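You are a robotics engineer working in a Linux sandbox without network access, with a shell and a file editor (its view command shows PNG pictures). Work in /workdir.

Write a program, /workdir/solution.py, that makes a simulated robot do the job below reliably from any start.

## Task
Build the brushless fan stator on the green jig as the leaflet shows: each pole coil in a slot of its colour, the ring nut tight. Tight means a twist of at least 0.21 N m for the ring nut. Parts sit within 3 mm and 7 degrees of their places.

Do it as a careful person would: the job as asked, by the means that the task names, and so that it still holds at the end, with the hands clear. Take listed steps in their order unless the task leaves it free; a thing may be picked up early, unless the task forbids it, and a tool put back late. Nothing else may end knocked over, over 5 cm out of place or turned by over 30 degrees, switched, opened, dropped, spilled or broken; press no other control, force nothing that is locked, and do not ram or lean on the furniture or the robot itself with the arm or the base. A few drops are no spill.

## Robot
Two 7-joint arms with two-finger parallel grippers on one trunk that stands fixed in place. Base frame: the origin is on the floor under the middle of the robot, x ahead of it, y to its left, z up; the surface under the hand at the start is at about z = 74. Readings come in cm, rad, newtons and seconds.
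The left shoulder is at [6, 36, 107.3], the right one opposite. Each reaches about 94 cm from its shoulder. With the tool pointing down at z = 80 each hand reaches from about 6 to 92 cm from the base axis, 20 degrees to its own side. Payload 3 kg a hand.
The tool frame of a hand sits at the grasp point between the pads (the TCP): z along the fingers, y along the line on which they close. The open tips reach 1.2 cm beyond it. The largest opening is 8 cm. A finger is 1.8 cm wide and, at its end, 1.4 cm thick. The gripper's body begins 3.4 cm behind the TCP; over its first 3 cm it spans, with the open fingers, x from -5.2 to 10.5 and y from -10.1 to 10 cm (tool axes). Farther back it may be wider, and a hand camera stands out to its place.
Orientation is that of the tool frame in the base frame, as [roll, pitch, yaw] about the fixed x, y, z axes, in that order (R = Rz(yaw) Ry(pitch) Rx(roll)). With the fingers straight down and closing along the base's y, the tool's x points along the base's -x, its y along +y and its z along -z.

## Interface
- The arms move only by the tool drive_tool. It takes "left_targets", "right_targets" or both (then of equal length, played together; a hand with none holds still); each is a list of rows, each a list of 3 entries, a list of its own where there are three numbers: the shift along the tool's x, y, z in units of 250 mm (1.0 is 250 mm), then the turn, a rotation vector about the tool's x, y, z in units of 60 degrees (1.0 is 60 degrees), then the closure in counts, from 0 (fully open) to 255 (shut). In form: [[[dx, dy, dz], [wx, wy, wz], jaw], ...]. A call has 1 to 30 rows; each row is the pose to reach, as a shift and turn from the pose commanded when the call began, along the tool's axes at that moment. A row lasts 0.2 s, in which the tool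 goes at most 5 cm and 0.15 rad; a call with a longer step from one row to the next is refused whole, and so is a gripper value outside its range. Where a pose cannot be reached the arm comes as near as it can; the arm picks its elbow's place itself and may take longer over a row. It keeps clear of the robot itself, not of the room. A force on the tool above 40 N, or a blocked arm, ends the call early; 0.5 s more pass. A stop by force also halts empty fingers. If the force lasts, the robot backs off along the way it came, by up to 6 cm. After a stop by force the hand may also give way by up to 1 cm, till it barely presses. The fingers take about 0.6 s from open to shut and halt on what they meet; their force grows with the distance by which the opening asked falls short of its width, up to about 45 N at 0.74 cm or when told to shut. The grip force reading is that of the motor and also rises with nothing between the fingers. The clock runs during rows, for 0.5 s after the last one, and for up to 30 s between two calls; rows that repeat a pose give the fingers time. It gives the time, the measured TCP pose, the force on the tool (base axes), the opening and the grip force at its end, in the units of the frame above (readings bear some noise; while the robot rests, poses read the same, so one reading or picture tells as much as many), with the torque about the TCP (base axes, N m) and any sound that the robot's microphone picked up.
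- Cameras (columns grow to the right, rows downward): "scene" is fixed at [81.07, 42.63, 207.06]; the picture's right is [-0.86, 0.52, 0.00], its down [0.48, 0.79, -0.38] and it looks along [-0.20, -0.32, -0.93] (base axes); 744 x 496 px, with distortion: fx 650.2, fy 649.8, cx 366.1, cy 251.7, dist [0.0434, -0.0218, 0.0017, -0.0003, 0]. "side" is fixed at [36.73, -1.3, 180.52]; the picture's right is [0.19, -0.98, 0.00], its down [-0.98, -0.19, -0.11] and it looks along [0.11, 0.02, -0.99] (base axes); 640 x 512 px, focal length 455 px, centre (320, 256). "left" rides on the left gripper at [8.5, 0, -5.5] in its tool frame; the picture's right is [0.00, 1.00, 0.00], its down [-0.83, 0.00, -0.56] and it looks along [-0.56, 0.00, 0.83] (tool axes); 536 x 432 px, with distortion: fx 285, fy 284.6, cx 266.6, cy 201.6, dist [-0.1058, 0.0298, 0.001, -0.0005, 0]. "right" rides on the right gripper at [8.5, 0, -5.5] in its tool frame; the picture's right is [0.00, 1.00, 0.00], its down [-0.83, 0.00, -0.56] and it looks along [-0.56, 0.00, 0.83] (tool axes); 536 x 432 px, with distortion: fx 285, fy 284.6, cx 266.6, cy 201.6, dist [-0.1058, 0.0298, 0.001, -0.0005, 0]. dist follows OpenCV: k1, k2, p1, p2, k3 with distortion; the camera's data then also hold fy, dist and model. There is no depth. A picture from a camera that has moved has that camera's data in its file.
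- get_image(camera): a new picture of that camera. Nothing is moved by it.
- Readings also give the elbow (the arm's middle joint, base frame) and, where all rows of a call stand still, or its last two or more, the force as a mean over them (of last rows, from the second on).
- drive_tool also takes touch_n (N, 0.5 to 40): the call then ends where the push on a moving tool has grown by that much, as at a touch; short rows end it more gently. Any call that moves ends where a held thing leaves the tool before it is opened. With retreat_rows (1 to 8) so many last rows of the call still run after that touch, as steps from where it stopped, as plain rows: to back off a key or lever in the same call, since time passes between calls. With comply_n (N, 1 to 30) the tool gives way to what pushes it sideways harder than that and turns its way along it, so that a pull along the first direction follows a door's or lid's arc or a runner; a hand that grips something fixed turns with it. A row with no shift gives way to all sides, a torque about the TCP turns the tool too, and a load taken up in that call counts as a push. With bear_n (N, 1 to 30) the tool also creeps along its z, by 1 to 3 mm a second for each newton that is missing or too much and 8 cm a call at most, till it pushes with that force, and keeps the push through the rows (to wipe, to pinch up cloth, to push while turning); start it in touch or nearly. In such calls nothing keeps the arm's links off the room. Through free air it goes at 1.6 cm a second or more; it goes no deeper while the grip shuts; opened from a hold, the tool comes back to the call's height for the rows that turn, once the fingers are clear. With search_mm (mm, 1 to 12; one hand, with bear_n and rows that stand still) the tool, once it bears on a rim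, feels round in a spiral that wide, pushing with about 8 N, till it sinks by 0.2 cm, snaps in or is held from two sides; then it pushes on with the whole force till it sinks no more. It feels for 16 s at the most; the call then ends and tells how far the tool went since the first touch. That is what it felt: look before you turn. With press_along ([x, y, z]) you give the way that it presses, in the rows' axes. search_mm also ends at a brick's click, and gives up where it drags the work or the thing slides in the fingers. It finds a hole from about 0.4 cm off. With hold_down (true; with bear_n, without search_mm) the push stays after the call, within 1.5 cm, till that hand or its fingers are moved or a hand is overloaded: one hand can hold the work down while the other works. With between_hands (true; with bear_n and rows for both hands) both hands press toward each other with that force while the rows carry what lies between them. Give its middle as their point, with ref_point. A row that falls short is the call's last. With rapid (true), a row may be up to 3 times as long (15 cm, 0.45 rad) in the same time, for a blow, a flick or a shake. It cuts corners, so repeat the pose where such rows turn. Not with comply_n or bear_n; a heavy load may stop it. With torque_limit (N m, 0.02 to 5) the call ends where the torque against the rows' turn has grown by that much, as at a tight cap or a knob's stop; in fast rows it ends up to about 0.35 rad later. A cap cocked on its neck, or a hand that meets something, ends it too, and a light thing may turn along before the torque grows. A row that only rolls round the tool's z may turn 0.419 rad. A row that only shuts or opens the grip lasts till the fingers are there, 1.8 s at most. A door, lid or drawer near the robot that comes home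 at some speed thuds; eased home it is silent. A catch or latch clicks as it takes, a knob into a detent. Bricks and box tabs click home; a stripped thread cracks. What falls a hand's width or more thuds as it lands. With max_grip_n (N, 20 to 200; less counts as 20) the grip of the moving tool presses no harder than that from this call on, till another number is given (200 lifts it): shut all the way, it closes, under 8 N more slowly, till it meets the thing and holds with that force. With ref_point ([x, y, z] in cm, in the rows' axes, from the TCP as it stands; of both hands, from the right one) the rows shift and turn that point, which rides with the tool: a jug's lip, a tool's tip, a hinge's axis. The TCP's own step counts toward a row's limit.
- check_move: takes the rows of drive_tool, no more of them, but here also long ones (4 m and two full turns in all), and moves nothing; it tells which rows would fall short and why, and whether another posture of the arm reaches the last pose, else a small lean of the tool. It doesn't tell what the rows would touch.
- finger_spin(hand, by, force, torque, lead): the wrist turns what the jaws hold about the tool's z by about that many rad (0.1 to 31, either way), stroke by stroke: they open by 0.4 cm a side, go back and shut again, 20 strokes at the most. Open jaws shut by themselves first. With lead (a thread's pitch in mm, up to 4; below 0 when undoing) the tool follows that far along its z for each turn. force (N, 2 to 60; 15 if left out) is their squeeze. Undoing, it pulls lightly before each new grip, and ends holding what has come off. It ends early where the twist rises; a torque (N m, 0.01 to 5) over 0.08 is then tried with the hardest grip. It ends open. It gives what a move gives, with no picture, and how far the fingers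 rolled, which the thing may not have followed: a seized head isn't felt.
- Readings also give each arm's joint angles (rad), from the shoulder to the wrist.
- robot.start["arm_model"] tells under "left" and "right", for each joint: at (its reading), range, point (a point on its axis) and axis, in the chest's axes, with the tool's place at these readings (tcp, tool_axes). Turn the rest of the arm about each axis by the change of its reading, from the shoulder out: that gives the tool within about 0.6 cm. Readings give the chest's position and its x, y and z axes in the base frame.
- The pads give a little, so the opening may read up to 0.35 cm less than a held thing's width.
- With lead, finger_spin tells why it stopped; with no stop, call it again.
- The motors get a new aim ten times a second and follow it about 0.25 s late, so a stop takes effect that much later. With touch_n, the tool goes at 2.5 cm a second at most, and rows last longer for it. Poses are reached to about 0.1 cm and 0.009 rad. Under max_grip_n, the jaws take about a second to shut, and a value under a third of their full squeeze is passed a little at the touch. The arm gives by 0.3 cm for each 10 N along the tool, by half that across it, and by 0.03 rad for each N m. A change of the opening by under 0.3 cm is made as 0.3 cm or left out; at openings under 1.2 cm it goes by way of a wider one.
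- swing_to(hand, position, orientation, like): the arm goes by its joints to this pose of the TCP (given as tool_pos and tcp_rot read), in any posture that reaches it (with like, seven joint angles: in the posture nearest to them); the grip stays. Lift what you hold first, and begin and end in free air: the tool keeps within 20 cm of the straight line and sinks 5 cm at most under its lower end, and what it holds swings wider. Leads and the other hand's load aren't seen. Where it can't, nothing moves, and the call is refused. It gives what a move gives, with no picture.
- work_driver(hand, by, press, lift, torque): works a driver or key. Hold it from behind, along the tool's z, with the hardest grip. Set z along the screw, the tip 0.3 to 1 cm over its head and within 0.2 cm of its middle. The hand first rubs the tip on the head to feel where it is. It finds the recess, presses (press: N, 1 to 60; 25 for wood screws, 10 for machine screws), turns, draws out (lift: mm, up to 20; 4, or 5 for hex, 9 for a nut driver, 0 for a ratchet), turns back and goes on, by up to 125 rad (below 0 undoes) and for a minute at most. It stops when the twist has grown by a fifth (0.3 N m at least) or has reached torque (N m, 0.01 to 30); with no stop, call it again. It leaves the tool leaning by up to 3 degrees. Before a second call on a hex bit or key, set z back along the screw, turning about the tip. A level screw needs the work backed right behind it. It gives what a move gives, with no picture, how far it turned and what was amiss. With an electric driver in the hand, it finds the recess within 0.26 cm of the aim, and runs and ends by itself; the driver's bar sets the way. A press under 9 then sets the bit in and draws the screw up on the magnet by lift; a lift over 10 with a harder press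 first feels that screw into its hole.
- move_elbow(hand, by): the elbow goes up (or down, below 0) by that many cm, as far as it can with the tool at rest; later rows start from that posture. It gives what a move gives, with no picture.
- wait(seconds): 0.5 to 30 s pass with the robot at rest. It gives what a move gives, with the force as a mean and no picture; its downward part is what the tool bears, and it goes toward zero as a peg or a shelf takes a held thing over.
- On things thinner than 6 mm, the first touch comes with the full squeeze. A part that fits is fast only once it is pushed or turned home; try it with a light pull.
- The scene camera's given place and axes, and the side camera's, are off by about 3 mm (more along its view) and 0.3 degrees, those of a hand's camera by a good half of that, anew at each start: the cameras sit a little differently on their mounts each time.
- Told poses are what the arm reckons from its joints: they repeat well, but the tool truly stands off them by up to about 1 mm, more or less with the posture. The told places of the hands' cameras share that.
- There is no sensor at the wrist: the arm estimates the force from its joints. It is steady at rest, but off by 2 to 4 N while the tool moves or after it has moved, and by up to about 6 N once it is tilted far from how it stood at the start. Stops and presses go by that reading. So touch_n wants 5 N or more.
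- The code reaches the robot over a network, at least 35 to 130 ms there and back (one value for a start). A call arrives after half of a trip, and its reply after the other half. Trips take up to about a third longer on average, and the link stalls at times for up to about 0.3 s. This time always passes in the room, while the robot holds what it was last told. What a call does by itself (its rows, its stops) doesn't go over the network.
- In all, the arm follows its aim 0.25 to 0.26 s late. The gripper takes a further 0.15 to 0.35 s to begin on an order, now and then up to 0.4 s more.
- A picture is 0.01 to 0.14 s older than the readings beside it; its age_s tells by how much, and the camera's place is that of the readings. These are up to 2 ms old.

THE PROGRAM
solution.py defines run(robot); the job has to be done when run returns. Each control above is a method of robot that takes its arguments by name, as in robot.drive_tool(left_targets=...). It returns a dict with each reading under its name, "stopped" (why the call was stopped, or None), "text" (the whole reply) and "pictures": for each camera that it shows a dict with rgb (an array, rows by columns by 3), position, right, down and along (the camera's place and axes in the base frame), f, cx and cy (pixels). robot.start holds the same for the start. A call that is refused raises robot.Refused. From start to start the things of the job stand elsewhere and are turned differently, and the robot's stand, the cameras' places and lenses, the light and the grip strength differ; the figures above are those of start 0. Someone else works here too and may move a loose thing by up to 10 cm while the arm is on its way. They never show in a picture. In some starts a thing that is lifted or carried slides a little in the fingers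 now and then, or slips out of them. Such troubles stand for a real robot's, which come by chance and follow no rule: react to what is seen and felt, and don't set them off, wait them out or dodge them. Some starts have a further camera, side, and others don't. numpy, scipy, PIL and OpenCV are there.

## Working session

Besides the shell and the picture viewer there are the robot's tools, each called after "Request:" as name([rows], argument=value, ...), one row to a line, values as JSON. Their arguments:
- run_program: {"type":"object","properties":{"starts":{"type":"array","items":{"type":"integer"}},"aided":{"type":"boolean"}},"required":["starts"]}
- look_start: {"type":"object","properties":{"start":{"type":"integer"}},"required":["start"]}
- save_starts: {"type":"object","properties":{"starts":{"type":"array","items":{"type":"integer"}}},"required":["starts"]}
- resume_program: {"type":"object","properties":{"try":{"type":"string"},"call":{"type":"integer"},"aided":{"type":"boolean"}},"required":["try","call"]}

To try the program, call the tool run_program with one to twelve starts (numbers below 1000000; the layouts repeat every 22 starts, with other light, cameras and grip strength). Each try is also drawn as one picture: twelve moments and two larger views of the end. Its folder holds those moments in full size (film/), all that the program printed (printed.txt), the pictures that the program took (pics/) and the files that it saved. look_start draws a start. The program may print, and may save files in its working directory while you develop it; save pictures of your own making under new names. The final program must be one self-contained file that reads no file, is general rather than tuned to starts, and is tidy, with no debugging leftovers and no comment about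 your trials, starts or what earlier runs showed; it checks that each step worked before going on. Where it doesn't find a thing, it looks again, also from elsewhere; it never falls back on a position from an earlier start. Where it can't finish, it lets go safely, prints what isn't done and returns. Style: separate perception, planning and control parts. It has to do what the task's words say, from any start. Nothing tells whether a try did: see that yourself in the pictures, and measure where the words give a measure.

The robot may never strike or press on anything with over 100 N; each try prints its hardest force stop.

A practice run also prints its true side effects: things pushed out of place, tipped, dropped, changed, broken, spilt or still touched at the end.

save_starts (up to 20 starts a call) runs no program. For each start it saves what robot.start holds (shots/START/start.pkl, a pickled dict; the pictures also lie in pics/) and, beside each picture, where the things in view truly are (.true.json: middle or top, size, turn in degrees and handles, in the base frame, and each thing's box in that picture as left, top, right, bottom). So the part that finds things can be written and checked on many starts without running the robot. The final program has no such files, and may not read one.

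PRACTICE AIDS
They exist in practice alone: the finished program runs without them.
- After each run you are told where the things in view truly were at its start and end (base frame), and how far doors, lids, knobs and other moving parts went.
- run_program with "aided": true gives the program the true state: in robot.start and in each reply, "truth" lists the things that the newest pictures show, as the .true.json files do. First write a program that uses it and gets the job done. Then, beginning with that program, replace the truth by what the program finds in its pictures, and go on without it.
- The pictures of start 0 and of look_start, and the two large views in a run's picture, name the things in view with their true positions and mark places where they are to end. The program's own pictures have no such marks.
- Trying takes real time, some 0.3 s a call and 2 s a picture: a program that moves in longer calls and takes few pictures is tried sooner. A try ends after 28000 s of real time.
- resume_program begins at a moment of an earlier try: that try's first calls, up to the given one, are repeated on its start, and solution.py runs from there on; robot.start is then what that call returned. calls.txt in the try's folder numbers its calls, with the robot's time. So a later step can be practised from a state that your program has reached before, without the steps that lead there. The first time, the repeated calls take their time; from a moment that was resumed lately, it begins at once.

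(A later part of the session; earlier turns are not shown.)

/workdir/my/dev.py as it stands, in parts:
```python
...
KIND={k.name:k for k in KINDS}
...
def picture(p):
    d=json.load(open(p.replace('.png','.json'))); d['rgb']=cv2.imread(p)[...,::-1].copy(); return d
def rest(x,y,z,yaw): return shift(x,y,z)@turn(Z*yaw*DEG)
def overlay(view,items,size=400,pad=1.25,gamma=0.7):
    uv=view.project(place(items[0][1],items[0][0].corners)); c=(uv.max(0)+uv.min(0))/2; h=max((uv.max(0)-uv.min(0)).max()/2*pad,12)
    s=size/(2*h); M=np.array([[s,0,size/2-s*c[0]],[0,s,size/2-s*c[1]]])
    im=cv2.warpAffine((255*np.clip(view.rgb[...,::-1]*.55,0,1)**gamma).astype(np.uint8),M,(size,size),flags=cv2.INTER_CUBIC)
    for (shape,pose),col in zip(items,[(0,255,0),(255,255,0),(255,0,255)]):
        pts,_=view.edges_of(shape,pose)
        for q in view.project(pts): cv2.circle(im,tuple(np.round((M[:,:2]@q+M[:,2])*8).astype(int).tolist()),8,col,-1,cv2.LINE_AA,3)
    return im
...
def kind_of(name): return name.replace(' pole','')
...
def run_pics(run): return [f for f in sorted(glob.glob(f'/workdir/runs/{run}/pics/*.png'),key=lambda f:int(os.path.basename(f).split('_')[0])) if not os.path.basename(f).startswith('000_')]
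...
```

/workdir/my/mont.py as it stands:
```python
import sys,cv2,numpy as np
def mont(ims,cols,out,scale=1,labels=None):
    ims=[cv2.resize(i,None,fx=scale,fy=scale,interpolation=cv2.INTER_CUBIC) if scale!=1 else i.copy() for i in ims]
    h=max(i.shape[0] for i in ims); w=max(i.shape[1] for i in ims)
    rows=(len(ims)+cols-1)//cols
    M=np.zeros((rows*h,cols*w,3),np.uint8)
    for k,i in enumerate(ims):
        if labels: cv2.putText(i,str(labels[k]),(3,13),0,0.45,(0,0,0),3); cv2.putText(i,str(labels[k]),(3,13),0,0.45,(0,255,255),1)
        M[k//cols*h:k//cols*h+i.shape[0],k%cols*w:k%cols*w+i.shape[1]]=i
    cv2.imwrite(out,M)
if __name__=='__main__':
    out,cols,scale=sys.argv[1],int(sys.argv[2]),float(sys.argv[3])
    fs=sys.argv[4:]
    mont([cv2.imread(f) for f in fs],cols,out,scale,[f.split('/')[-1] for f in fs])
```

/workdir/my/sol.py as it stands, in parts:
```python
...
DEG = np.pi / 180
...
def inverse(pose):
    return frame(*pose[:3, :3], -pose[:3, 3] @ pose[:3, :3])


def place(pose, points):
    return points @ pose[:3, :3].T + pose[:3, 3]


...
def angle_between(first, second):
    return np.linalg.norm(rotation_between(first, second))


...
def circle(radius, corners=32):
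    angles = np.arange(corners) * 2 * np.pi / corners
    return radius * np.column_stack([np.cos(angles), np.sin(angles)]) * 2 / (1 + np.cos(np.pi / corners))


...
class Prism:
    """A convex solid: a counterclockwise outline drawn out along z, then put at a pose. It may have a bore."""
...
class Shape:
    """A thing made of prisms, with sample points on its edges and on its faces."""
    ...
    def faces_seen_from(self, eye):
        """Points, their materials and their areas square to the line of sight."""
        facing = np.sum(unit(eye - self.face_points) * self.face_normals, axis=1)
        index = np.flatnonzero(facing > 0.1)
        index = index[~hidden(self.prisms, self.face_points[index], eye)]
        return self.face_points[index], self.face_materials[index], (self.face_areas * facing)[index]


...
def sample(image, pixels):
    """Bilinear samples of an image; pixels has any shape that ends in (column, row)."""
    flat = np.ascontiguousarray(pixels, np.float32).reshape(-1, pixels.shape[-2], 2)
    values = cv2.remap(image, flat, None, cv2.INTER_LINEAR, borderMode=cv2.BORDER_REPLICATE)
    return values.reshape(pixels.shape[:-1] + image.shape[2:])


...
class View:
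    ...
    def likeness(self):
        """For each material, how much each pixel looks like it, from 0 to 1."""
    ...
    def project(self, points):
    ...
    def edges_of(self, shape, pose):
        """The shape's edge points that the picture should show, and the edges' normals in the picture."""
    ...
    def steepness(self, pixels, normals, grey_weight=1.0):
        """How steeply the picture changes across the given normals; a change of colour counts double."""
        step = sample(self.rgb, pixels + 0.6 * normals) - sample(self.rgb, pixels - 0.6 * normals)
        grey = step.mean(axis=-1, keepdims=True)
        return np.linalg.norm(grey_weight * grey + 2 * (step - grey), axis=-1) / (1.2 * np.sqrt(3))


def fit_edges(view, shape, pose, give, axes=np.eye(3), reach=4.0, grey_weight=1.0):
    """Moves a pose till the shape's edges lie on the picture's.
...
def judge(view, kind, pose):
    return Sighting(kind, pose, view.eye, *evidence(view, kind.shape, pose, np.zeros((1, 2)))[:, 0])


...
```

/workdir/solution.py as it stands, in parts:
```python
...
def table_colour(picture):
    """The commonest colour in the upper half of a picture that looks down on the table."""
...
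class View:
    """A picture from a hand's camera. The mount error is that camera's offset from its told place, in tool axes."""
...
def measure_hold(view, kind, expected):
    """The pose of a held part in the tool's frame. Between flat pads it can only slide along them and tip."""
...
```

Request:
run_program(starts=[0], aided=true)

```text
start 0: the program ran to its end; ended at 724 s after 280 calls; force stops 0; side effects: none; picture: runs/009_start0/film.png
truly, at the start (base frame, cm): red pole coil middle [74.8, 12.0, 75.5], turned 108.0 degrees; yellow pole coil middle [76.9, 29.1, 75.5], turned 28.0 degrees; blue pole coil middle [65.3, 30.5, 75.5], turned 133.0 degrees; red pole coil middle [50.8, -9.3, 75.5], turned -148.0 degrees; yellow pole coil middle [79.6, 1.6, 75.5], turned -179.0 degrees; blue pole coil middle [60.5, -18.0, 75.5], turned 2.0 degrees; clamp disc middle [41.0, -18.3, 74.7], turned -161.0 degrees; nylon spacer middle [58.1, 14.6, 74.6], turned 26.0 degrees; driver board middle [73.7, -8.6, 74.7], turned -143.0 degrees; ring nut middle [67.3, -18.2, 74.7], turned 89.0 degrees; stator hub middle [65.7, 3.0, 80.0], turned -90.0 degrees; top cover middle [61.9, -42.5, 76.0], turned -90.0 degrees; spares box lid flap middle [44.7, 36.9, 74.1], turned to 0.0 degrees (shut 90.0, open 0.0); spares box left lid wing middle [55.2, 46.2, 74.1], turned to 0.0 degrees (shut 90.0, open 0.0); spares box lid middle [44.7, 46.5, 74.1], turned to 0.0 degrees (shut 90.0, open 0.0); rotor ring middle [76.7, -34.5, 74.8], turned -90.0 degrees
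truly, at the end (base frame, cm): red pole coil middle [65.7, 7.1, 78.9], turned 90.0 degrees; yellow pole coil middle [69.2, 0.9, 78.9], turned -29.0 degrees; blue pole coil middle [62.2, 1.0, 78.9], turned -151.0 degrees; red pole coil middle [65.7, -1.1, 78.9], turned -89.0 degrees; yellow pole coil middle [62.2, 5.1, 78.9], turned 148.0 degrees; blue pole coil middle [69.2, 5.0, 78.9], turned 29.0 degrees; clamp disc middle [65.7, 3.0, 80.3], turned -130.0 degrees; nylon spacer middle [65.7, 2.9, 81.6], turned 34.0 degrees; driver board middle [65.7, 3.0, 82.9], turned -150.0 degrees; ring nut middle [65.7, 3.0, 84.3], turned 77.0 degrees; spares box lid middle [44.7, 46.5, 74.1], turned to 0.0 degrees (shut 90.0, open 0.0); spares box back wall middle [44.7, 56.6, 74.1], turned to -0.0 degrees (shut 90.0, open 0.0); spares box left lid wing middle [55.2, 46.2, 74.1], turned to 0.0 degrees (shut 90.0, open 0.0); spares box right lid wing middle [34.2, 46.2, 74.1], turned to 0.0 degrees (shut 90.0, open 0.0); spares box lid flap middle [44.7, 36.9, 74.1], turned to 0.0 degrees (shut 90.0, open 0.0); spares box left back ear middle [56.2, 56.6, 74.1], turned to 0.0 degrees (shut 90.0, open 0.0)
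truly, parts that move: spares box lid flap turns from 90 (shut) to 0 (open) degrees: 0 at the start, 0 to 0 on the way, 0 at the end; spares box left lid wing turns from 90 (shut) to 0 (open) degrees: 0 at the start, 0 to 0 on the way, 0 at the end; spares box lid turns from 90 (shut) to 0 (open) degrees: 0 at the start, 0 to 0 on the way, 0 at the end; spares box right lid wing turns from 90 (shut) to 0 (open) degrees: 0 at the start, 0 to 0 on the way, 0 at the end; spares box back wall turns from 90 (shut) to 0 (open) degrees: -0 at the start, -0 to -0 on the way, -0 at the end; spares box left back ear turns from 90 (shut) to 0 (open) degrees: 0 at the start, 0 to 0 on the way, 0 at the end
Setback with the blue coil: stopped in row 5 (left hand): the held thing left the tool; the commanded pose is now the measured one
Setback with the nylon spacer: the nylon spacer doesn't go down the shaft
Setback with the nylon spacer: the nylon spacer doesn't go down the shaft
The stator is built and its ring nut is tight.
```

```bash
cd /workdir && cut -c1-330 runs/009_start0/log.txt
```

```text
59 c23 bearings {'left': '(65.70 3.02 79.60|0 0 90)', 'right': '(65.78 2.95 79.60|0 0 90)'} [[-0.16, 0.11, 0.15], [0.16, 0.01, -0.05]] driver board 0.89 [74. -9.]|red coil 0.78 [ 51. -10.]|red coil 0.78 [75. 12.]|clamp disc 0.83 [ 41. -18.]|blue coil 0.77 [ 61. -18.]|yellow coil 0.79 [77. 29.]|blue coil 0.74 [65. 30.]|yellow coi
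59 c23 CHOOSE red coil (50.63 -9.56 75.50|-0 -0 -148) left final pick (50.34 -9.75 76.40|-180 0 32) w2.7 goal (65.77 -1.08 78.90|0 0 -90) cpu 1
74 c28  revise pic11 ['(50.79 -9.25 75.50|-0 -0 -148) q0.75 TRUE [50.8, -9.3, 75.5] y-148.0 t0'] cpu 3
81 c30  feel False [ 0.02 -0.04 -0.01] z76.39 F [-2.2 -1.4  0.5]
82 c31  grasp gap 2.67 (0.36 -0.00 0.88|tip 0.0)
85 c33  hold pic12 (0.44 0.02 0.85|tip 0.3) q0.78 (65.65 -0.93 84.18|-0 -0 -90) TRUE [65.6, -1.0, 84.1] y-90.0 t0 cpu 1
85 c33  hub [ 0.03 -0.05 -0.03]
95 c38  feel True [ 0.05 -0.05  0.46] z79.82 F [-0.6 -0.9 -0.5]
98 c41  DONE pic13 red coil None TRUE [65.7, -1.1, 78.9] y-90.0 t0
98 c41 CHOOSE red coil (75.28 11.77 75.50|0 -0 112) left stage pick (75.28 11.77 76.05|180 -0 -158) w4.0 goal (70.00 20.00 75.50|0 0 30) cpu 1
104 c44  revise pic14 ['(74.84 12.06 75.50|0 -0 108) q0.72 TRUE [74.8, 12.0, 75.5] y108.0 t0'] cpu 2
110 c46  feel False [-0.01 -0.03  0.08] z76.13 F [-1.5 -0.4  0.1]
112 c47  grasp gap 3.98 (-0.02 0.02 0.59|tip -0.0)
118 c49  feel True [ 0.02 -0.01  0.2 ] z76.09 F [-2.2 -1.5  0.6]
124 c53  revise pic15 ['(69.97 19.98 75.50|-0 0 30) q0.79 TRUE [70.0, 20.0, 75.5] y29.0 t0'] cpu 3
124 c53 CHOOSE red coil (69.97 19.98 75.50|-0 0 30) left final pick (70.28 20.15 76.54|-180 -4 -150) w2.7 goal (65.80 6.98 78.90|0 0 90) cpu 0
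132 c56  revise pic16 ['(69.97 20.01 75.50|-0 0 29) q0.84 TRUE [70.0, 20.0, 75.5] y29.0 t0'] cpu 3
139 c58  feel False [-0.02  0.    0.01] z76.55 F [-1.9 -1.   1. ]
140 c59  grasp gap 2.65 (0.26 -0.02 1.08|tip 4.3)
143 c61  hold pic17 (0.39 0.01 0.98|tip 5.8) q0.71 (65.65 6.94 84.26|-0 -1 90) TRUE [65.7, 7.1, 84.1] y90.0 t0 cpu 1
143 c61  hub [-0.03  0.03 -0.04]
152 c66  feel True [ 0.06 -0.01  0.55] z79.98 F [-3.3 -1.  -0.9]
156 c69  DONE pic18 red coil None TRUE [65.7, 7.2, 78.9] y91.0 t0
156 c69 CHOOSE yellow coil (76.82 29.00 75.50|-0 0 28) left final pick (77.12 29.17 76.40|-180 -0 -152) w2.7 goal (69.26 0.92 78.90|0 0 -30) cpu 0
161 c72  revise pic19 ['(76.83 29.10 75.50|-0 0 28) q0.79 TRUE [76.9, 29.1, 75.5] y28.0 t0'] cpu 1
166 c74  feel False [-0.01 -0.02  0.01] z76.41 F [-1.2  0.1  0. ]
168 c75  grasp gap 2.66 (0.34 0.00 0.91|tip 0.1)
173 c77  hold pic20 (0.46 0.02 0.85|tip 0.7) q0.69 (68.94 1.18 84.15|0 -1 -30) TRUE [69.1, 1.0, 84.0] y-30.0 t0 cpu 1
173 c77  hub [ 0.04  0.05 -0.03]
182 c82  feel True [ 0.05 -0.06  0.47] z79.84 F [-1.3 -1.1  0.7]
185 c85  DONE pic21 yellow coil None TRUE [69.4, 0.9, 78.9] y-30.0 t0
185 c85 CHOOSE yellow coil (79.56 1.56 75.50|0 -0 -179) left stage pick (79.37 1.56 76.02|180 -20 1) w2.7 goal (74.00 16.00 75.50|0 0 -120) cpu 0
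194 c89  revise pic22 ['(79.60 1.59 75.50|0 -0 -179) q0.82 TRUE [79.6, 1.6, 75.5] y-179.0 t0'] cpu 1
199 c91  feel False [ 0.03 -0.02  0.08] z76.10 F [-0.7  0.2 -1.2]
200 c92  grasp gap 2.67 (-0.02 -0.01 0.61|tip 19.9)
206 c94  feel True [0.03 0.02 0.21] z76.09 F [-2.   0.6  1.4]
214 c98  revise pic23 ['(74.06 15.99 75.50|0 -0 -120) q0.75 TRUE [74.0, 16.0, 75.5] y-120.0 t0', '(70.25 -2.00 75.50|0 -0 -21) q0.60 TRUE [69.4, 0.9, 78.9] y-30.0 t0'] cpu 3
214 c98 CHOOSE yellow coil (74.06 15.99 75.50|0 -0 -120) left final pick (73.88 15.69 76.40|180 0 60) w2.7 goal (62.30 4.98 78.90|0 0 150) cpu 0
222 c101  revise pic24 ['(74.03 15.99 75.50|-0 0 -120) q0.79 TRUE [74.0, 16.0, 75.5] y-120.0 t0'] cpu 1
228 c103  feel False [ 0.    0.05 -0.01] z76.39 F [-1.5  0.   0.2]
229 c104  grasp gap 2.67 (0.30 0.04 0.90|tip -0.3)
234 c106  hold pic25 (0.41 0.03 0.83|tip -0.4) q0.71 (62.31 4.92 84.16|0 0 150) TRUE [62.2, 5.0, 84.1] y150.0 t0 cpu 1
234 c106  hub [-0.02 -0.   -0.04]
242 c111  feel True [ 0.03 -0.04  0.5 ] z79.81 F [-2.4 -0.3  1. ]
246 c114  DONE pic26 yellow coil None TRUE [62.1, 5.1, 78.9] y150.0 t0
246 c114 CHOOSE blue coil (60.41 -18.03 75.50|-0 -0 2) right final pick (60.76 -18.02 76.40|-180 0 -178) w2.7 goal (69.28 4.95 78.90|0 0 30) cpu 1
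260 c119  revise pic27 ['(60.56 -18.07 75.50|-0 0 1) q0.79 TRUE [60.5, -18.0, 75.5] y2.0 t0'] cpu 2
266 c121  feel False [-0.02  0.02  0.04] z76.44 F [0.3 0.9 1.2]
267 c122  grasp gap 2.66 (0.34 -0.01 0.96|tip 0.3)
271 c124  hold pic28 (0.52 0.01 0.90|tip 0.5) q0.77 (69.07 4.83 84.21|0 -0 30) TRUE [69.2, 4.9, 84.1] y30.0 t1 cpu 1
271 c124  hub [-0.01  0.07 -0.05]
280 c129  feel False [-0.02  0.01  0.45] z79.86 F [-1.3 -1.1  3.8]
284 c132  DONE pic29 blue coil None TRUE [69.4, 5.1, 78.9] y29.0 t0
284 c132 CHOOSE blue coil (65.36 30.44 75.50|-0 0 133) left stage pick (65.16 30.66 76.05|180 0 133) w2.7 goal (66.00 30.00 75.50|0 0 120) cpu 1
294 c136  revise pic30 ['(65.27 30.50 75.50|0 -0 133) q0.69 TRUE [65.3, 30.5, 75.5] y133.0 t0'] cpu 1
300 c138  feel False [ 0.04  0.06 -0.03] z76.02 F [-1.4  0.3 -0.5]
301 c139  grasp gap 2.67 (-0.31 -0.06 0.53|tip -0.0)
305 c141  feel True [0.07 0.02 0.19] z76.02 F [-1.5  1.   1.7]
311 c145  revise pic31 ['(66.15 30.01 75.50|0 0 119) q0.77 TRUE [66.1, 30.0, 75.5] y120.0 t0'] cpu 2
311 c145 CHOOSE blue coil (66.15 30.01 75.50|0 0 119) left final pick (65.97 30.32 76.64|180 -7 -61) w2.7 goal (62.28 0.95 78.90|0 0 -150) cpu 0
319 c148  revise pic32 ['(66.17 30.03 75.50|0 0 120) q0.76 TRUE [66.1, 30.0, 75.5] y120.0 t0'] cpu 2
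325 c150  feel False [ 0.01  0.03 -0.01] z76.63 F [-1.9  0.   1.5]
326 c151  grasp gap 2.65 (0.23 0.02 1.18|tip 7.1)
328 c152 STOP stopped in row 5 (left hand): the held thing left the tool; the commanded pose is now the 
328 c152 PRINT Setback with the blue coil: stopped in row 5 (left hand): the held thing left the tool; the commanded pose is now the measured one
335 c156  revise pic33 ['(66.25 29.65 75.50|0 0 122) q0.77 TRUE [66.2, 29.7, 75.5] y123.0 t0'] cpu 2
335 c156 CHOOSE blue coil (66.25 29.65 75.50|0 0 122) left final pick (66.06 29.95 76.75|180 -10 -58) w2.7 goal (62.28 0.95 78.90|0 0 -150) cpu 0
344 c159  revise pic34 ['(66.27 29.69 75.50|0 0 123) q0.76 TRUE [66.2, 29.7, 75.5] y123.0 t0'] cpu 1
349 c161  feel False [0.01 0.02 0.03] z76.78 F [-1.8  1.   0.5]
351 c162  grasp gap 2.65 (0.14 0.01 1.32|tip 10.3)
362 c165  hold pic35 (0.20 0.02 1.33|tip 9.1) q0.80 (62.23 1.03 84.16|0 1 -150) TRUE [62.1, 1.0, 84.1] y-150.0 t0 cpu 1
362 c165  hub [-0.   -0.02 -0.03]
371 c170  feel True [-0.01  0.05  0.44] z80.22 F [-0.7  1.   0. ]
374 c173  DONE pic36 blue coil None TRUE [62.1, 1.0, 78.9] y-150.0 t0
374 c173 CHOOSE clamp disc (40.97 -18.23 74.70|-0 0 -0) left final pick (40.97 -18.23 75.70|-180 0 75) w2.5 goal (65.78 2.95 80.30|0 0 30) cpu 0
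379 c176  revise pic37 ['(40.98 -18.31 74.70|-0 0 1) q0.75 TRUE [41.0, -18.3, 74.7] y-161.0 t0'] cpu 0
383 c178  feel False [ 0.01 -0.01 -0.07] z75.63 F [-1.6 -0.2  0. ]
384 c179  grasp gap 2.51 (-0.02 -0.01 0.91|tip 0.0)
389 c181  hold pic38 (-0.07 0.01 0.96|tip -0.1) q0.71 (65.76 2.99 86.77|0 0 30) TRUE [65.7, 3.0, 86.8] y-131.0 t0 cpu 0
398 c186  feel False [ 0.03  0.02 -0.01] z81.99 F [-0.9  2.  -0.2]
401 c189  DONE pic39 clamp disc None TRUE [65.7, 3.1, 80.3] y-131.0 t0
401 c189 CHOOSE nylon spacer (58.11 14.62 74.60|-0 0 0) left final pick (58.11 14.62 75.60|-180 0 105) w2.4 goal (65.78 2.95 81.60|0 0 -0) cpu 0
405 c192  revise pic40 ['(58.13 14.60 74.60|-0 -0 -1) q0.77 TRUE [58.1, 14.6, 74.6] y26.0 t0'] cpu 0
409 c194  feel False [0.07 0.01 0.01] z75.61 F [-1.7  0.8 -1.4]
410 c195  grasp gap 2.44 (-0.01 -0.06 1.01|tip 0.0)
414 c197  hold pic41 (0.37 -0.06 1.40|tip -36.7) q0.46 (65.50 3.37 86.62|36 9 3) TRUE [65.7, 3.0, 87.0] y26.0 t0 cpu 0
421 c202  feel True [0.02 0.01 4.51] z87.15 F [-0.9  0.6 -0.7]
421 c202 PRINT Setback with the nylon spacer: the nylon spacer doesn't go down the shaft
428 c205  feel False [-0.01  0.02  0.  ] z76.15 F [-1.4  1.8 -0.9]
434 c209  revise pic42 ['(64.20 17.65 74.60|-0 -0 0) q0.77 TRUE [64.2, 17.7, 74.6] y28.0 t0'] cpu 0
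434 c209 CHOOSE nylon spacer (64.20 17.65 74.60|-0 -0 0) left final pick (64.20 17.65 75.60|180 0 105) w2.4 goal (65.78 2.95 81.60|0 0 -0) cpu 0
439 c212  revise pic43 ['(64.21 17.68 74.60|-0 -0 -1) q0.75 TRUE [64.2, 17.7, 74.6] y28.0 t0'] cpu 0
443 c214  feel False [0.03 0.05 0.01] z75.61 F [-1.1  0.2 -0.6]
445 c215  grasp gap 2.42 (-0.04 -0.04 1.01|tip -0.1)
448 c217  hold pic44 (0.44 -0.04 1.33|tip -37.0) q0.50 (65.46 3.47 86.64|36 9 2) TRUE [65.6, 3.0, 86.9] y28.0 t0 cpu 0
456 c222  feel True [0.04 0.06 4.49] z87.11 F [-1.4  0.5 -3.2]
456 c222 PRINT Setback with the nylon spacer: the nylon spacer doesn't go down the shaft
462 c225  feel False [-0.   -0.02 -0.02] z76.09 F [-1.8  1.3 -0.3]
469 c229  revise pic45 ['(64.16 17.51 74.60|-0 -0 -2) q0.77 TRUE [64.1, 17.5, 74.6] y30.0 t0'] cpu 0
469 c229 CHOOSE nylon spacer (64.16 17.51 74.60|-0 -0 -2) left final pick (64.16 17.51 75.60|180 0 118) w2.4 goal (65.78 2.95 81.60|0 0 -0) cpu 0
474 c232  revise pic46 ['(64.15 17.56 74.60|-0 -0 -1) q0.75 TRUE [64.1, 17.5, 74.6] y30.0 t0'] cpu 0
478 c234  feel False [ 0.08 -0.01 -0.  ] z75.60 F [-1.1  0.2  0.5]
480 c235  grasp gap 2.49 (0.03 -0.07 0.96|tip -0.2)
483 c237  hold pic47 (-0.04 -0.05 0.99|tip 1.6) q0.33 (65.62 2.92 86.94|-2 -1 -1) TRUE [65.6, 3.0, 87.0] y32.0 t0 cpu 0
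492 c242  feel True [-0.04 -0.05  0.25] z82.54 F [-0.4  0.   1.2]
495 c245  DONE pic48 nylon spacer None TRUE [65.6, 3.0, 81.6] y32.0 t0
495 c245 CHOOSE driver board (73.72 -8.56 74.70|-0 0 37) right final pick (73.72 -8.56 75.70|180 -0 -98) w2.2 goal (65.78 2.95 82.90|0 0 30) cpu 0
506 c249  revise pic49 ['(73.79 -8.65 74.70|0 -0 36) q0.58 TRUE [73.7, -8.6, 74.7] y-143.0 t0'] cpu 0
510 c251  feel False [ 0.   -0.08  0.01] z75.71 F [0.3 1.  0.7]
511 c252  grasp gap 2.25 (-0.10 0.04 0.99|tip 0.2)
514 c254  hold pic50 (-0.13 0.01 1.05|tip 0.7) q0.60 (65.81 2.97 86.88|0 -1 30) TRUE [65.7, 3.0, 86.9] y-149.0 t0 cpu 1
520 c257  feel True [-0.05  0.02  0.23] z83.88 F [-0.6  2.3  0.6]
524 c260  DONE pic51 driver board None TRUE [65.8, 2.9, 82.9] y-150.0 t0
524 c260 CHOOSE ring nut (67.41 -18.28 74.75|-0 -0 -4) right final pick (67.41 -18.28 75.75|-180 0 -109) w2.9 goal (65.78 2.95 84.35|0 0 -0) cpu 0
528 c263  revise pic52 ['(67.39 -18.21 74.75|0 -0 21) q0.87 TRUE [67.3, -18.2, 74.7] y89.0 t0'] cpu 0
533 c265  feel False [-0.05  0.04 -0.03] z75.72 F [-0.6 -0.5  0.3]
534 c266  grasp gap 2.93 (0.01 -0.05 0.97|tip 0.4)
538 c268  hold pic53 (-0.23 -0.02 1.20|tip 0.8) q0.80 (65.87 3.04 86.80|0 -0 -1) TRUE [65.7, 2.9, 87.0] y92.0 t0 cpu 0
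546 c273  feel True [-0.01  0.14  1.17] z86.42 F [0.3 3.  0.6]
613 c274  spin (65.72 2.98 86.01|-180 -1 94) t: 613.1; left_tool_pos: [45.03, 49.89, 108.2]; left_tcp_rot: [3.138, -0.004, 3.14]; left_wrist_force: [-2.0, -0.1, 1.2]; left_mean force: [-2.01, -0.17, 1.22]; left_torque: [0.16, -0.27, 0.05]; left_finger_gap: 3.89; left_finger_force: 0.1; left_joint angles: [-0.487, -0.417, 0.136, 
678 c275  spin (65.72 2.94 85.70|180 -1 94) t: 677.5; left_tool_pos: [45.03, 49.88, 108.2]; left_tcp_rot: [3.138, -0.004, 3.14]; left_wrist_force: [-1.8, -0.5, -0.5]; left_mean force: [-1.77, -0.54, -0.53]; left_torque: [0.06, -0.12, 0.02]; left_finger_gap: 3.89; left_finger_force: 0.1; left_joint angles: [-0.485, -0.417, 0.134,
716 c276 STOP the twist at the wrist rose to the torque asked for
716 c276  spin (65.74 2.97 85.55|180 1 -176) t: 716.1; left_tool_pos: [45.03, 49.89, 108.2]; left_tcp_rot: [3.138, -0.004, 3.14]; left_wrist_force: [-2.6, -0.3, -1.8]; left_mean force: [-2.5, -0.28, -1.72]; left_torque: [0.17, -0.29, 0.04]; left_finger_gap: 3.89; left_finger_force: 0.0; left_joint angles: [-0.485, -0.417, 0.134,
719 c279  DONE pic54 ring nut None TRUE [65.7, 3.0, 84.3] y77.0 t0
724 c280 PRINT The stator is built and its ring nut is tight.
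724 c280 END
```

View /workdir/runs/009_start0/film.png

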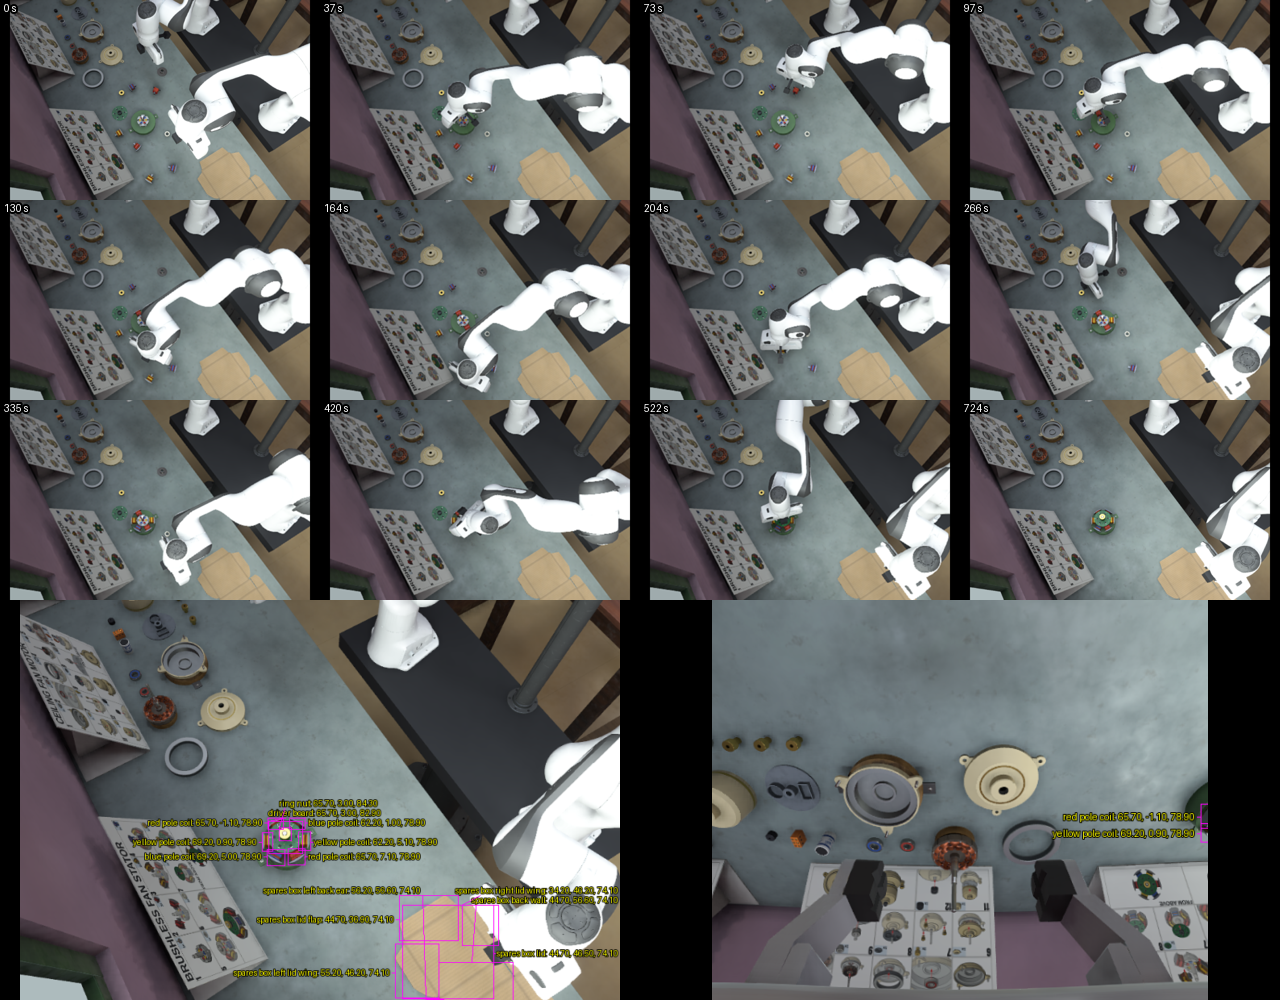

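```bash
cd /workdir && ls -la --time-style=full-iso solution.py runs/009_start0/ | cut -c30- | head; tail -8 runs/009_start0/calls.txt | cut -c1-300; ls runs/009_start0/pics | sed -n '9,14p'; cd my; cat >> dev.py <<'E'

def load_run(run):
    """n -> (View, meta)"""
    fs=run_pics(run); meta=[json.loads(l) for l in open(f'/workdir/runs/{run}/pics.jsonl')]; tc={}; out={}
    class L(dict):
        def __missing__(s,n):
            m=meta[n-1]; sd=m['side']
            if sd not in tc: tc[sd]=table_colour(picture(fs[[q['side'] for q in meta].index(sd)]))
            s[n]=View(picture(fs[n-1]),m['gap'],np.array(m['mount']),tc[sd]); return s[n]
    return L(),{m['n']:m for m in meta}
def true_pose(m,name,near):
    c=[t for t in m['truth'] if kind_of(t['name'])==name]
    if not c: return None
    t=min(c,key=lambda t:np.linalg.norm(np.array(t['centre'])-near)); return rest(*t['centre'],t['yaw'])
E
python3 - <<'E'
from dev import *
V,M=load_run('009_start0'); ims=[]
for n in (12,38,41,47,50,53):
    v=V[n]; k=KIND[M[n]['load'][0]]; e=np.array(M[n]['load'][1]); h=measure_hold(v,k,e)
    ims.append(overlay(v,[(k.shape,v.tool@e),(k.shape,v.tool@h)],size=420,pad=1.5))
mont(ims,3,'a.png')
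E
```

```text
0 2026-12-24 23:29:55.509539586 +0000 solution.py



4096 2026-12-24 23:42:38.695628607 +0000 .
4096 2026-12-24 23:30:21.679601670 +0000 ..
6235 1970-01-01 00:00:00.000000000 +0000 calls.txt
4096 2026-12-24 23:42:38.595628604 +0000 film
6189 1970-01-01 00:00:00.000000000 +0000 film.png
2430 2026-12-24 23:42:18.987627887 +0000 log.txt
273 546.4 s drive_tool
274 613.1 s finger_spin
275 677.5 s finger_spin
276 716.1 s finger_spin
277 717.6 s drive_tool
278 719.2 s drive_tool
279 719.4 s get_image
280 723.9 s drive_tool
002_right.json
002_right.png
005_right.json
005_right.png
009_left.json
009_left.png
```

View /workdir/my/a.png

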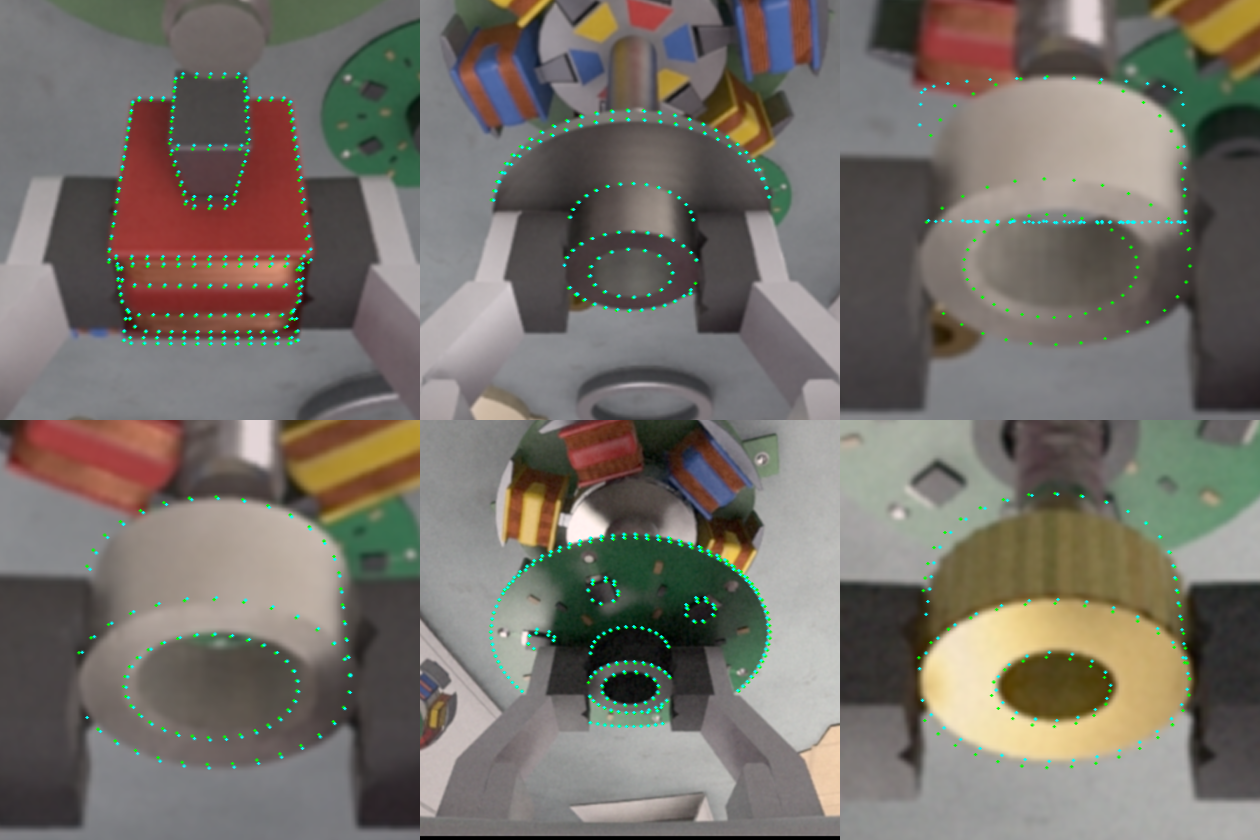

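```bash
cd /workdir/my && python3 - <<'E'
from dev import *
V,M=load_run('009_start0')
print({t['name']:t['size'] for n in (1,2,3,4) for t in M[n]['truth'] if kind_of(t['name']) in KIND})
ims=[]
for n,name in ((52,'ring nut'),(54,'ring nut'),(48,'nylon spacer'),(39,'clamp disc'),(51,'driver board'),(49,'driver board')):
    k=KIND[name]; v=V[n]; P=true_pose(M[n],name,v.tool[:3,3])
    ims.append(overlay(v,[(k.shape,P)],size=420,pad=1.5 if k.radius<2 else 1.15))
mont(ims,3,'a.png')
E
```

```text
{'red pole coil': [4.0, 4.6, 3.0], 'yellow pole coil': [4.0, 4.6, 3.0], 'blue pole coil': [4.0, 4.6, 3.0], 'clamp disc': [5.8, 5.8, 1.4], 'nylon spacer': [2.6, 2.5, 1.2], 'driver board': [8.4, 8.4, 1.4], 'ring nut': [3.0, 2.9, 1.5]}
```

View /workdir/my/a.png

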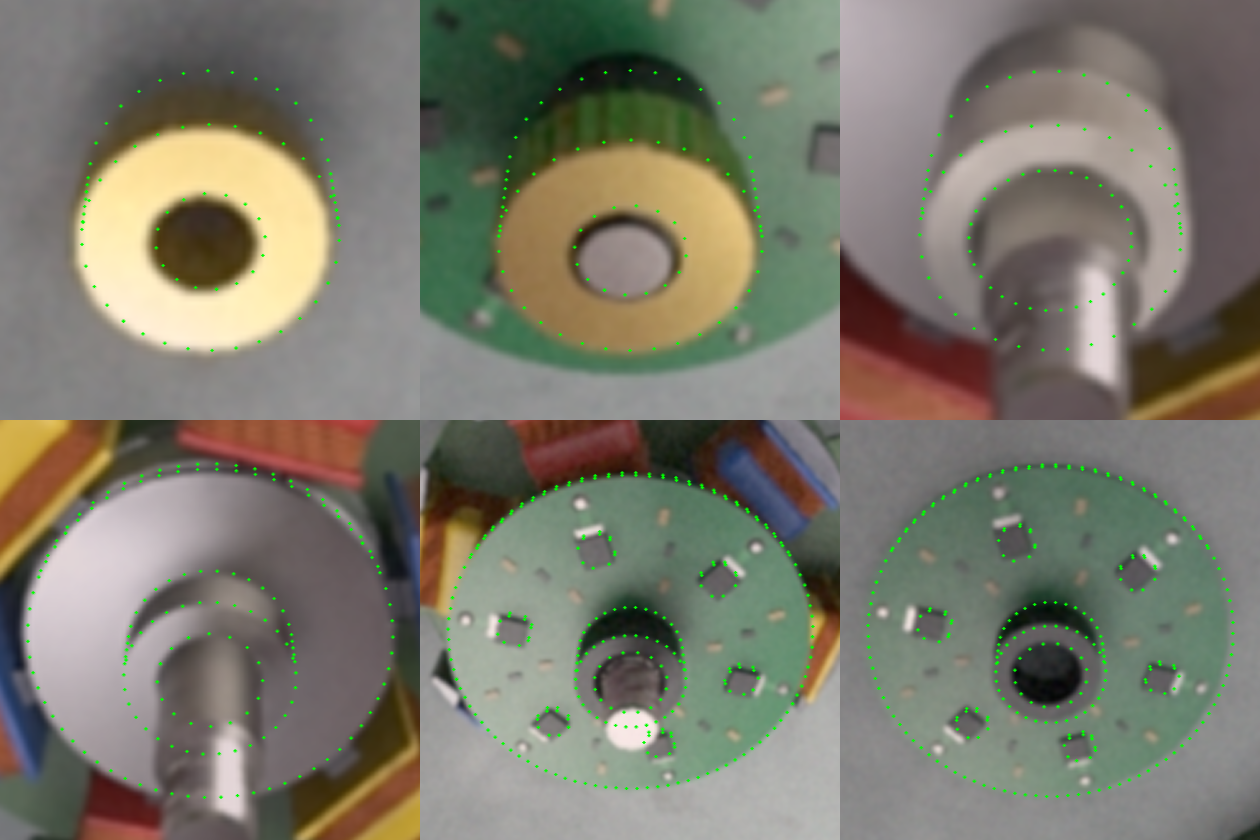

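```bash
cd /workdir/my && python3 - <<'E'
from dev import *
from scipy.optimize import least_squares
V,M=load_run('009_start0')
def squared(n):
    e=np.array(M[n]['load'][1]); e[1,3]=0; return e
def contrast(v,shape,P):
    pts,nr=v.edges_of(shape,P); px=v.project(pts)[None]; c=v.steepness(px,nr)/sample(v.level,px); return np.mean(c**2/(c**2+.08**2))
v=V[53]; P=v.tool@squared(53); res=[]
for r in (1.43,1.46,1.49):
  for low in (-.55,-.45,-.35,-.25):
    for top in (.7,.75):
      for bore in (.57,.6,.63):
        sh=Shape([Prism('brass',circle(r),low,top,bore=bore)]); Q=fit_edges(v,sh,P,(.4,.02,.4,.005,.15,.01),v.tool[:3,:3],reach=2)
        res.append((round(contrast(v,sh,Q),3),r,low,top,bore,((inverse(v.tool)@Q)[:3,3]-squared(53)[:3,3]).round(2).tolist()))
for r in sorted(res,reverse=True)[:8]: print(r)
res=[]
for r in (1.25,1.28,1.31):
  for h in (.57,.6,.63):
      for bore in (.76,.8,.84):
        sh=Shape([Prism('brass',circle(r),-h,h,bore=bore)]); c=0;d=[]
        for n in (41,44,47):
            v=V[n]; Q=fit_edges(v,sh,v.tool@squared(n),(.4,.02,.4,.005,.15,.01),v.tool[:3,:3],reach=2); c+=contrast(v,sh,Q)/3; d.append((inverse(v.tool)@Q)[:3,3]-squared(n)[:3,3])
        res.append((round(c,3),r,h,bore,np.mean(d,0).round(2).tolist()))
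for r in sorted(res,reverse=True)[:5]: print(r)
for n in (13,18,21,26,29,36,39,48,51,54):
    v=V[n]; name={13:'red coil',18:'red coil',21:'yellow coil',26:'yellow coil',29:'blue coil',36:'blue coil',39:'clamp disc',48:'nylon spacer',51:'driver board',54:'ring nut'}[n]; k=KIND[name]
    P=true_pose(M[n],name,v.tool[:3,3]); Q=fit_edges(v,k.shape,P,(.3,.3,.3,.05,.05,.1),reach=3); s=judge(v,k,Q)
    print(n,name,round(s.quality,2),round(s.shown,2),(Q[:3,3]-P[:3,3]).round(2),round(angle_between(P,Q)/DEG,1),round(contrast(v,k.shape,Q),2))
E
```

```text
(np.float64(0.882), 1.49, -0.45, 0.75, 0.63, [-0.19, 0.01, 0.21])
(np.float64(0.879), 1.46, -0.45, 0.75, 0.63, [-0.11, 0.01, 0.15])
(np.float64(0.878), 1.43, -0.45, 0.7, 0.63, [0.09, 0.01, -0.03])
(np.float64(0.876), 1.43, -0.45, 0.7, 0.6, [0.09, 0.01, -0.04])
(np.float64(0.875), 1.49, -0.45, 0.7, 0.63, [-0.12, 0.01, 0.11])
(np.float64(0.875), 1.43, -0.45, 0.75, 0.63, [0.02, 0.01, 0.06])
(np.float64(0.874), 1.46, -0.45, 0.7, 0.63, [-0.04, 0.01, 0.06])
(np.float64(0.873), 1.49, -0.55, 0.7, 0.63, [-0.27, 0.01, 0.2])
(np.float64(0.553), 1.25, 0.57, 0.84, [0.26, 0.01, -0.23])
(np.float64(0.551), 1.25, 0.6, 0.84, [0.16, 0.01, -0.14])
(np.float64(0.54), 1.28, 0.57, 0.84, [0.16, 0.01, -0.15])
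(np.float64(0.535), 1.28, 0.57, 0.76, [0.06, 0.01, -0.06])
(np.float64(0.535), 1.25, 0.57, 0.76, [0.17, 0.01, -0.14])
13 red coil 0.39 1.0 [-0.    0.07  0.08] 1.2 0.51
18 red coil 0.61 1.0 [ 0.02 -0.02  0.05] 0.7 0.65
21 yellow coil 0.37 1.0 [ 0.12 -0.   -0.18] 2.0 0.53
26 yellow coil 0.37 1.0 [-0.02  0.06 -0.07] 1.7 0.55
29 blue coil 0.39 1.0 [ 0.1  -0.   -0.12] 1.5 0.57
36 blue coil 0.61 1.0 [-0.01 -0.01 -0.03] 0.5 0.65
39 clamp disc 0.82 1.0 [-0.01 -0.02  0.11] 0.2 0.64
48 nylon spacer 0.57 1.0 [0.03 0.1  0.07] 0.8 0.58
51 driver board 0.46 1.0 [ 0.03  0.03 -0.01] 0.4 0.76
54 ring nut 0.74 1.0 [ 0.26 -0.05 -0.2 ] 0.9 0.82
```

```bash
cd /workdir/my && python3 - <<'E'
from dev import *
V,M=load_run('009_start0'); ims=[]
for n,name in ((13,'red coil'),(21,'yellow coil'),(29,'blue coil')):
    k=KIND[name]; v=V[n]; P=true_pose(M[n],name,v.tool[:3,3])
    ims.append(overlay(v,[(k.shape,P)],size=420,pad=1.6))
    pts,mat,ar=k.shape.faces_seen_from(place(inverse(P),v.eye)); px=v.project(place(P,pts))
    print({m:(round(float(sample(v.likeness[m],px[mat==m][None]).mean()),2),round(ar[mat==m].sum(),1)) for m in set(mat)})
mont(ims,3,'a.png')
E
```

```text
{np.str_('steel'): (0.65, np.float64(3.4)), np.str_('red'): (0.37, np.float64(5.2)), np.str_('copper'): (0.52, np.float64(2.1))}
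{np.str_('steel'): (0.61, np.float64(3.4)), np.str_('yellow'): (0.26, np.float64(5.3)), np.str_('copper'): (0.48, np.float64(2.1))}
{np.str_('steel'): (0.62, np.float64(3.5)), np.str_('blue'): (0.25, np.float64(5.3)), np.str_('copper'): (0.37, np.float64(2.1))}
```

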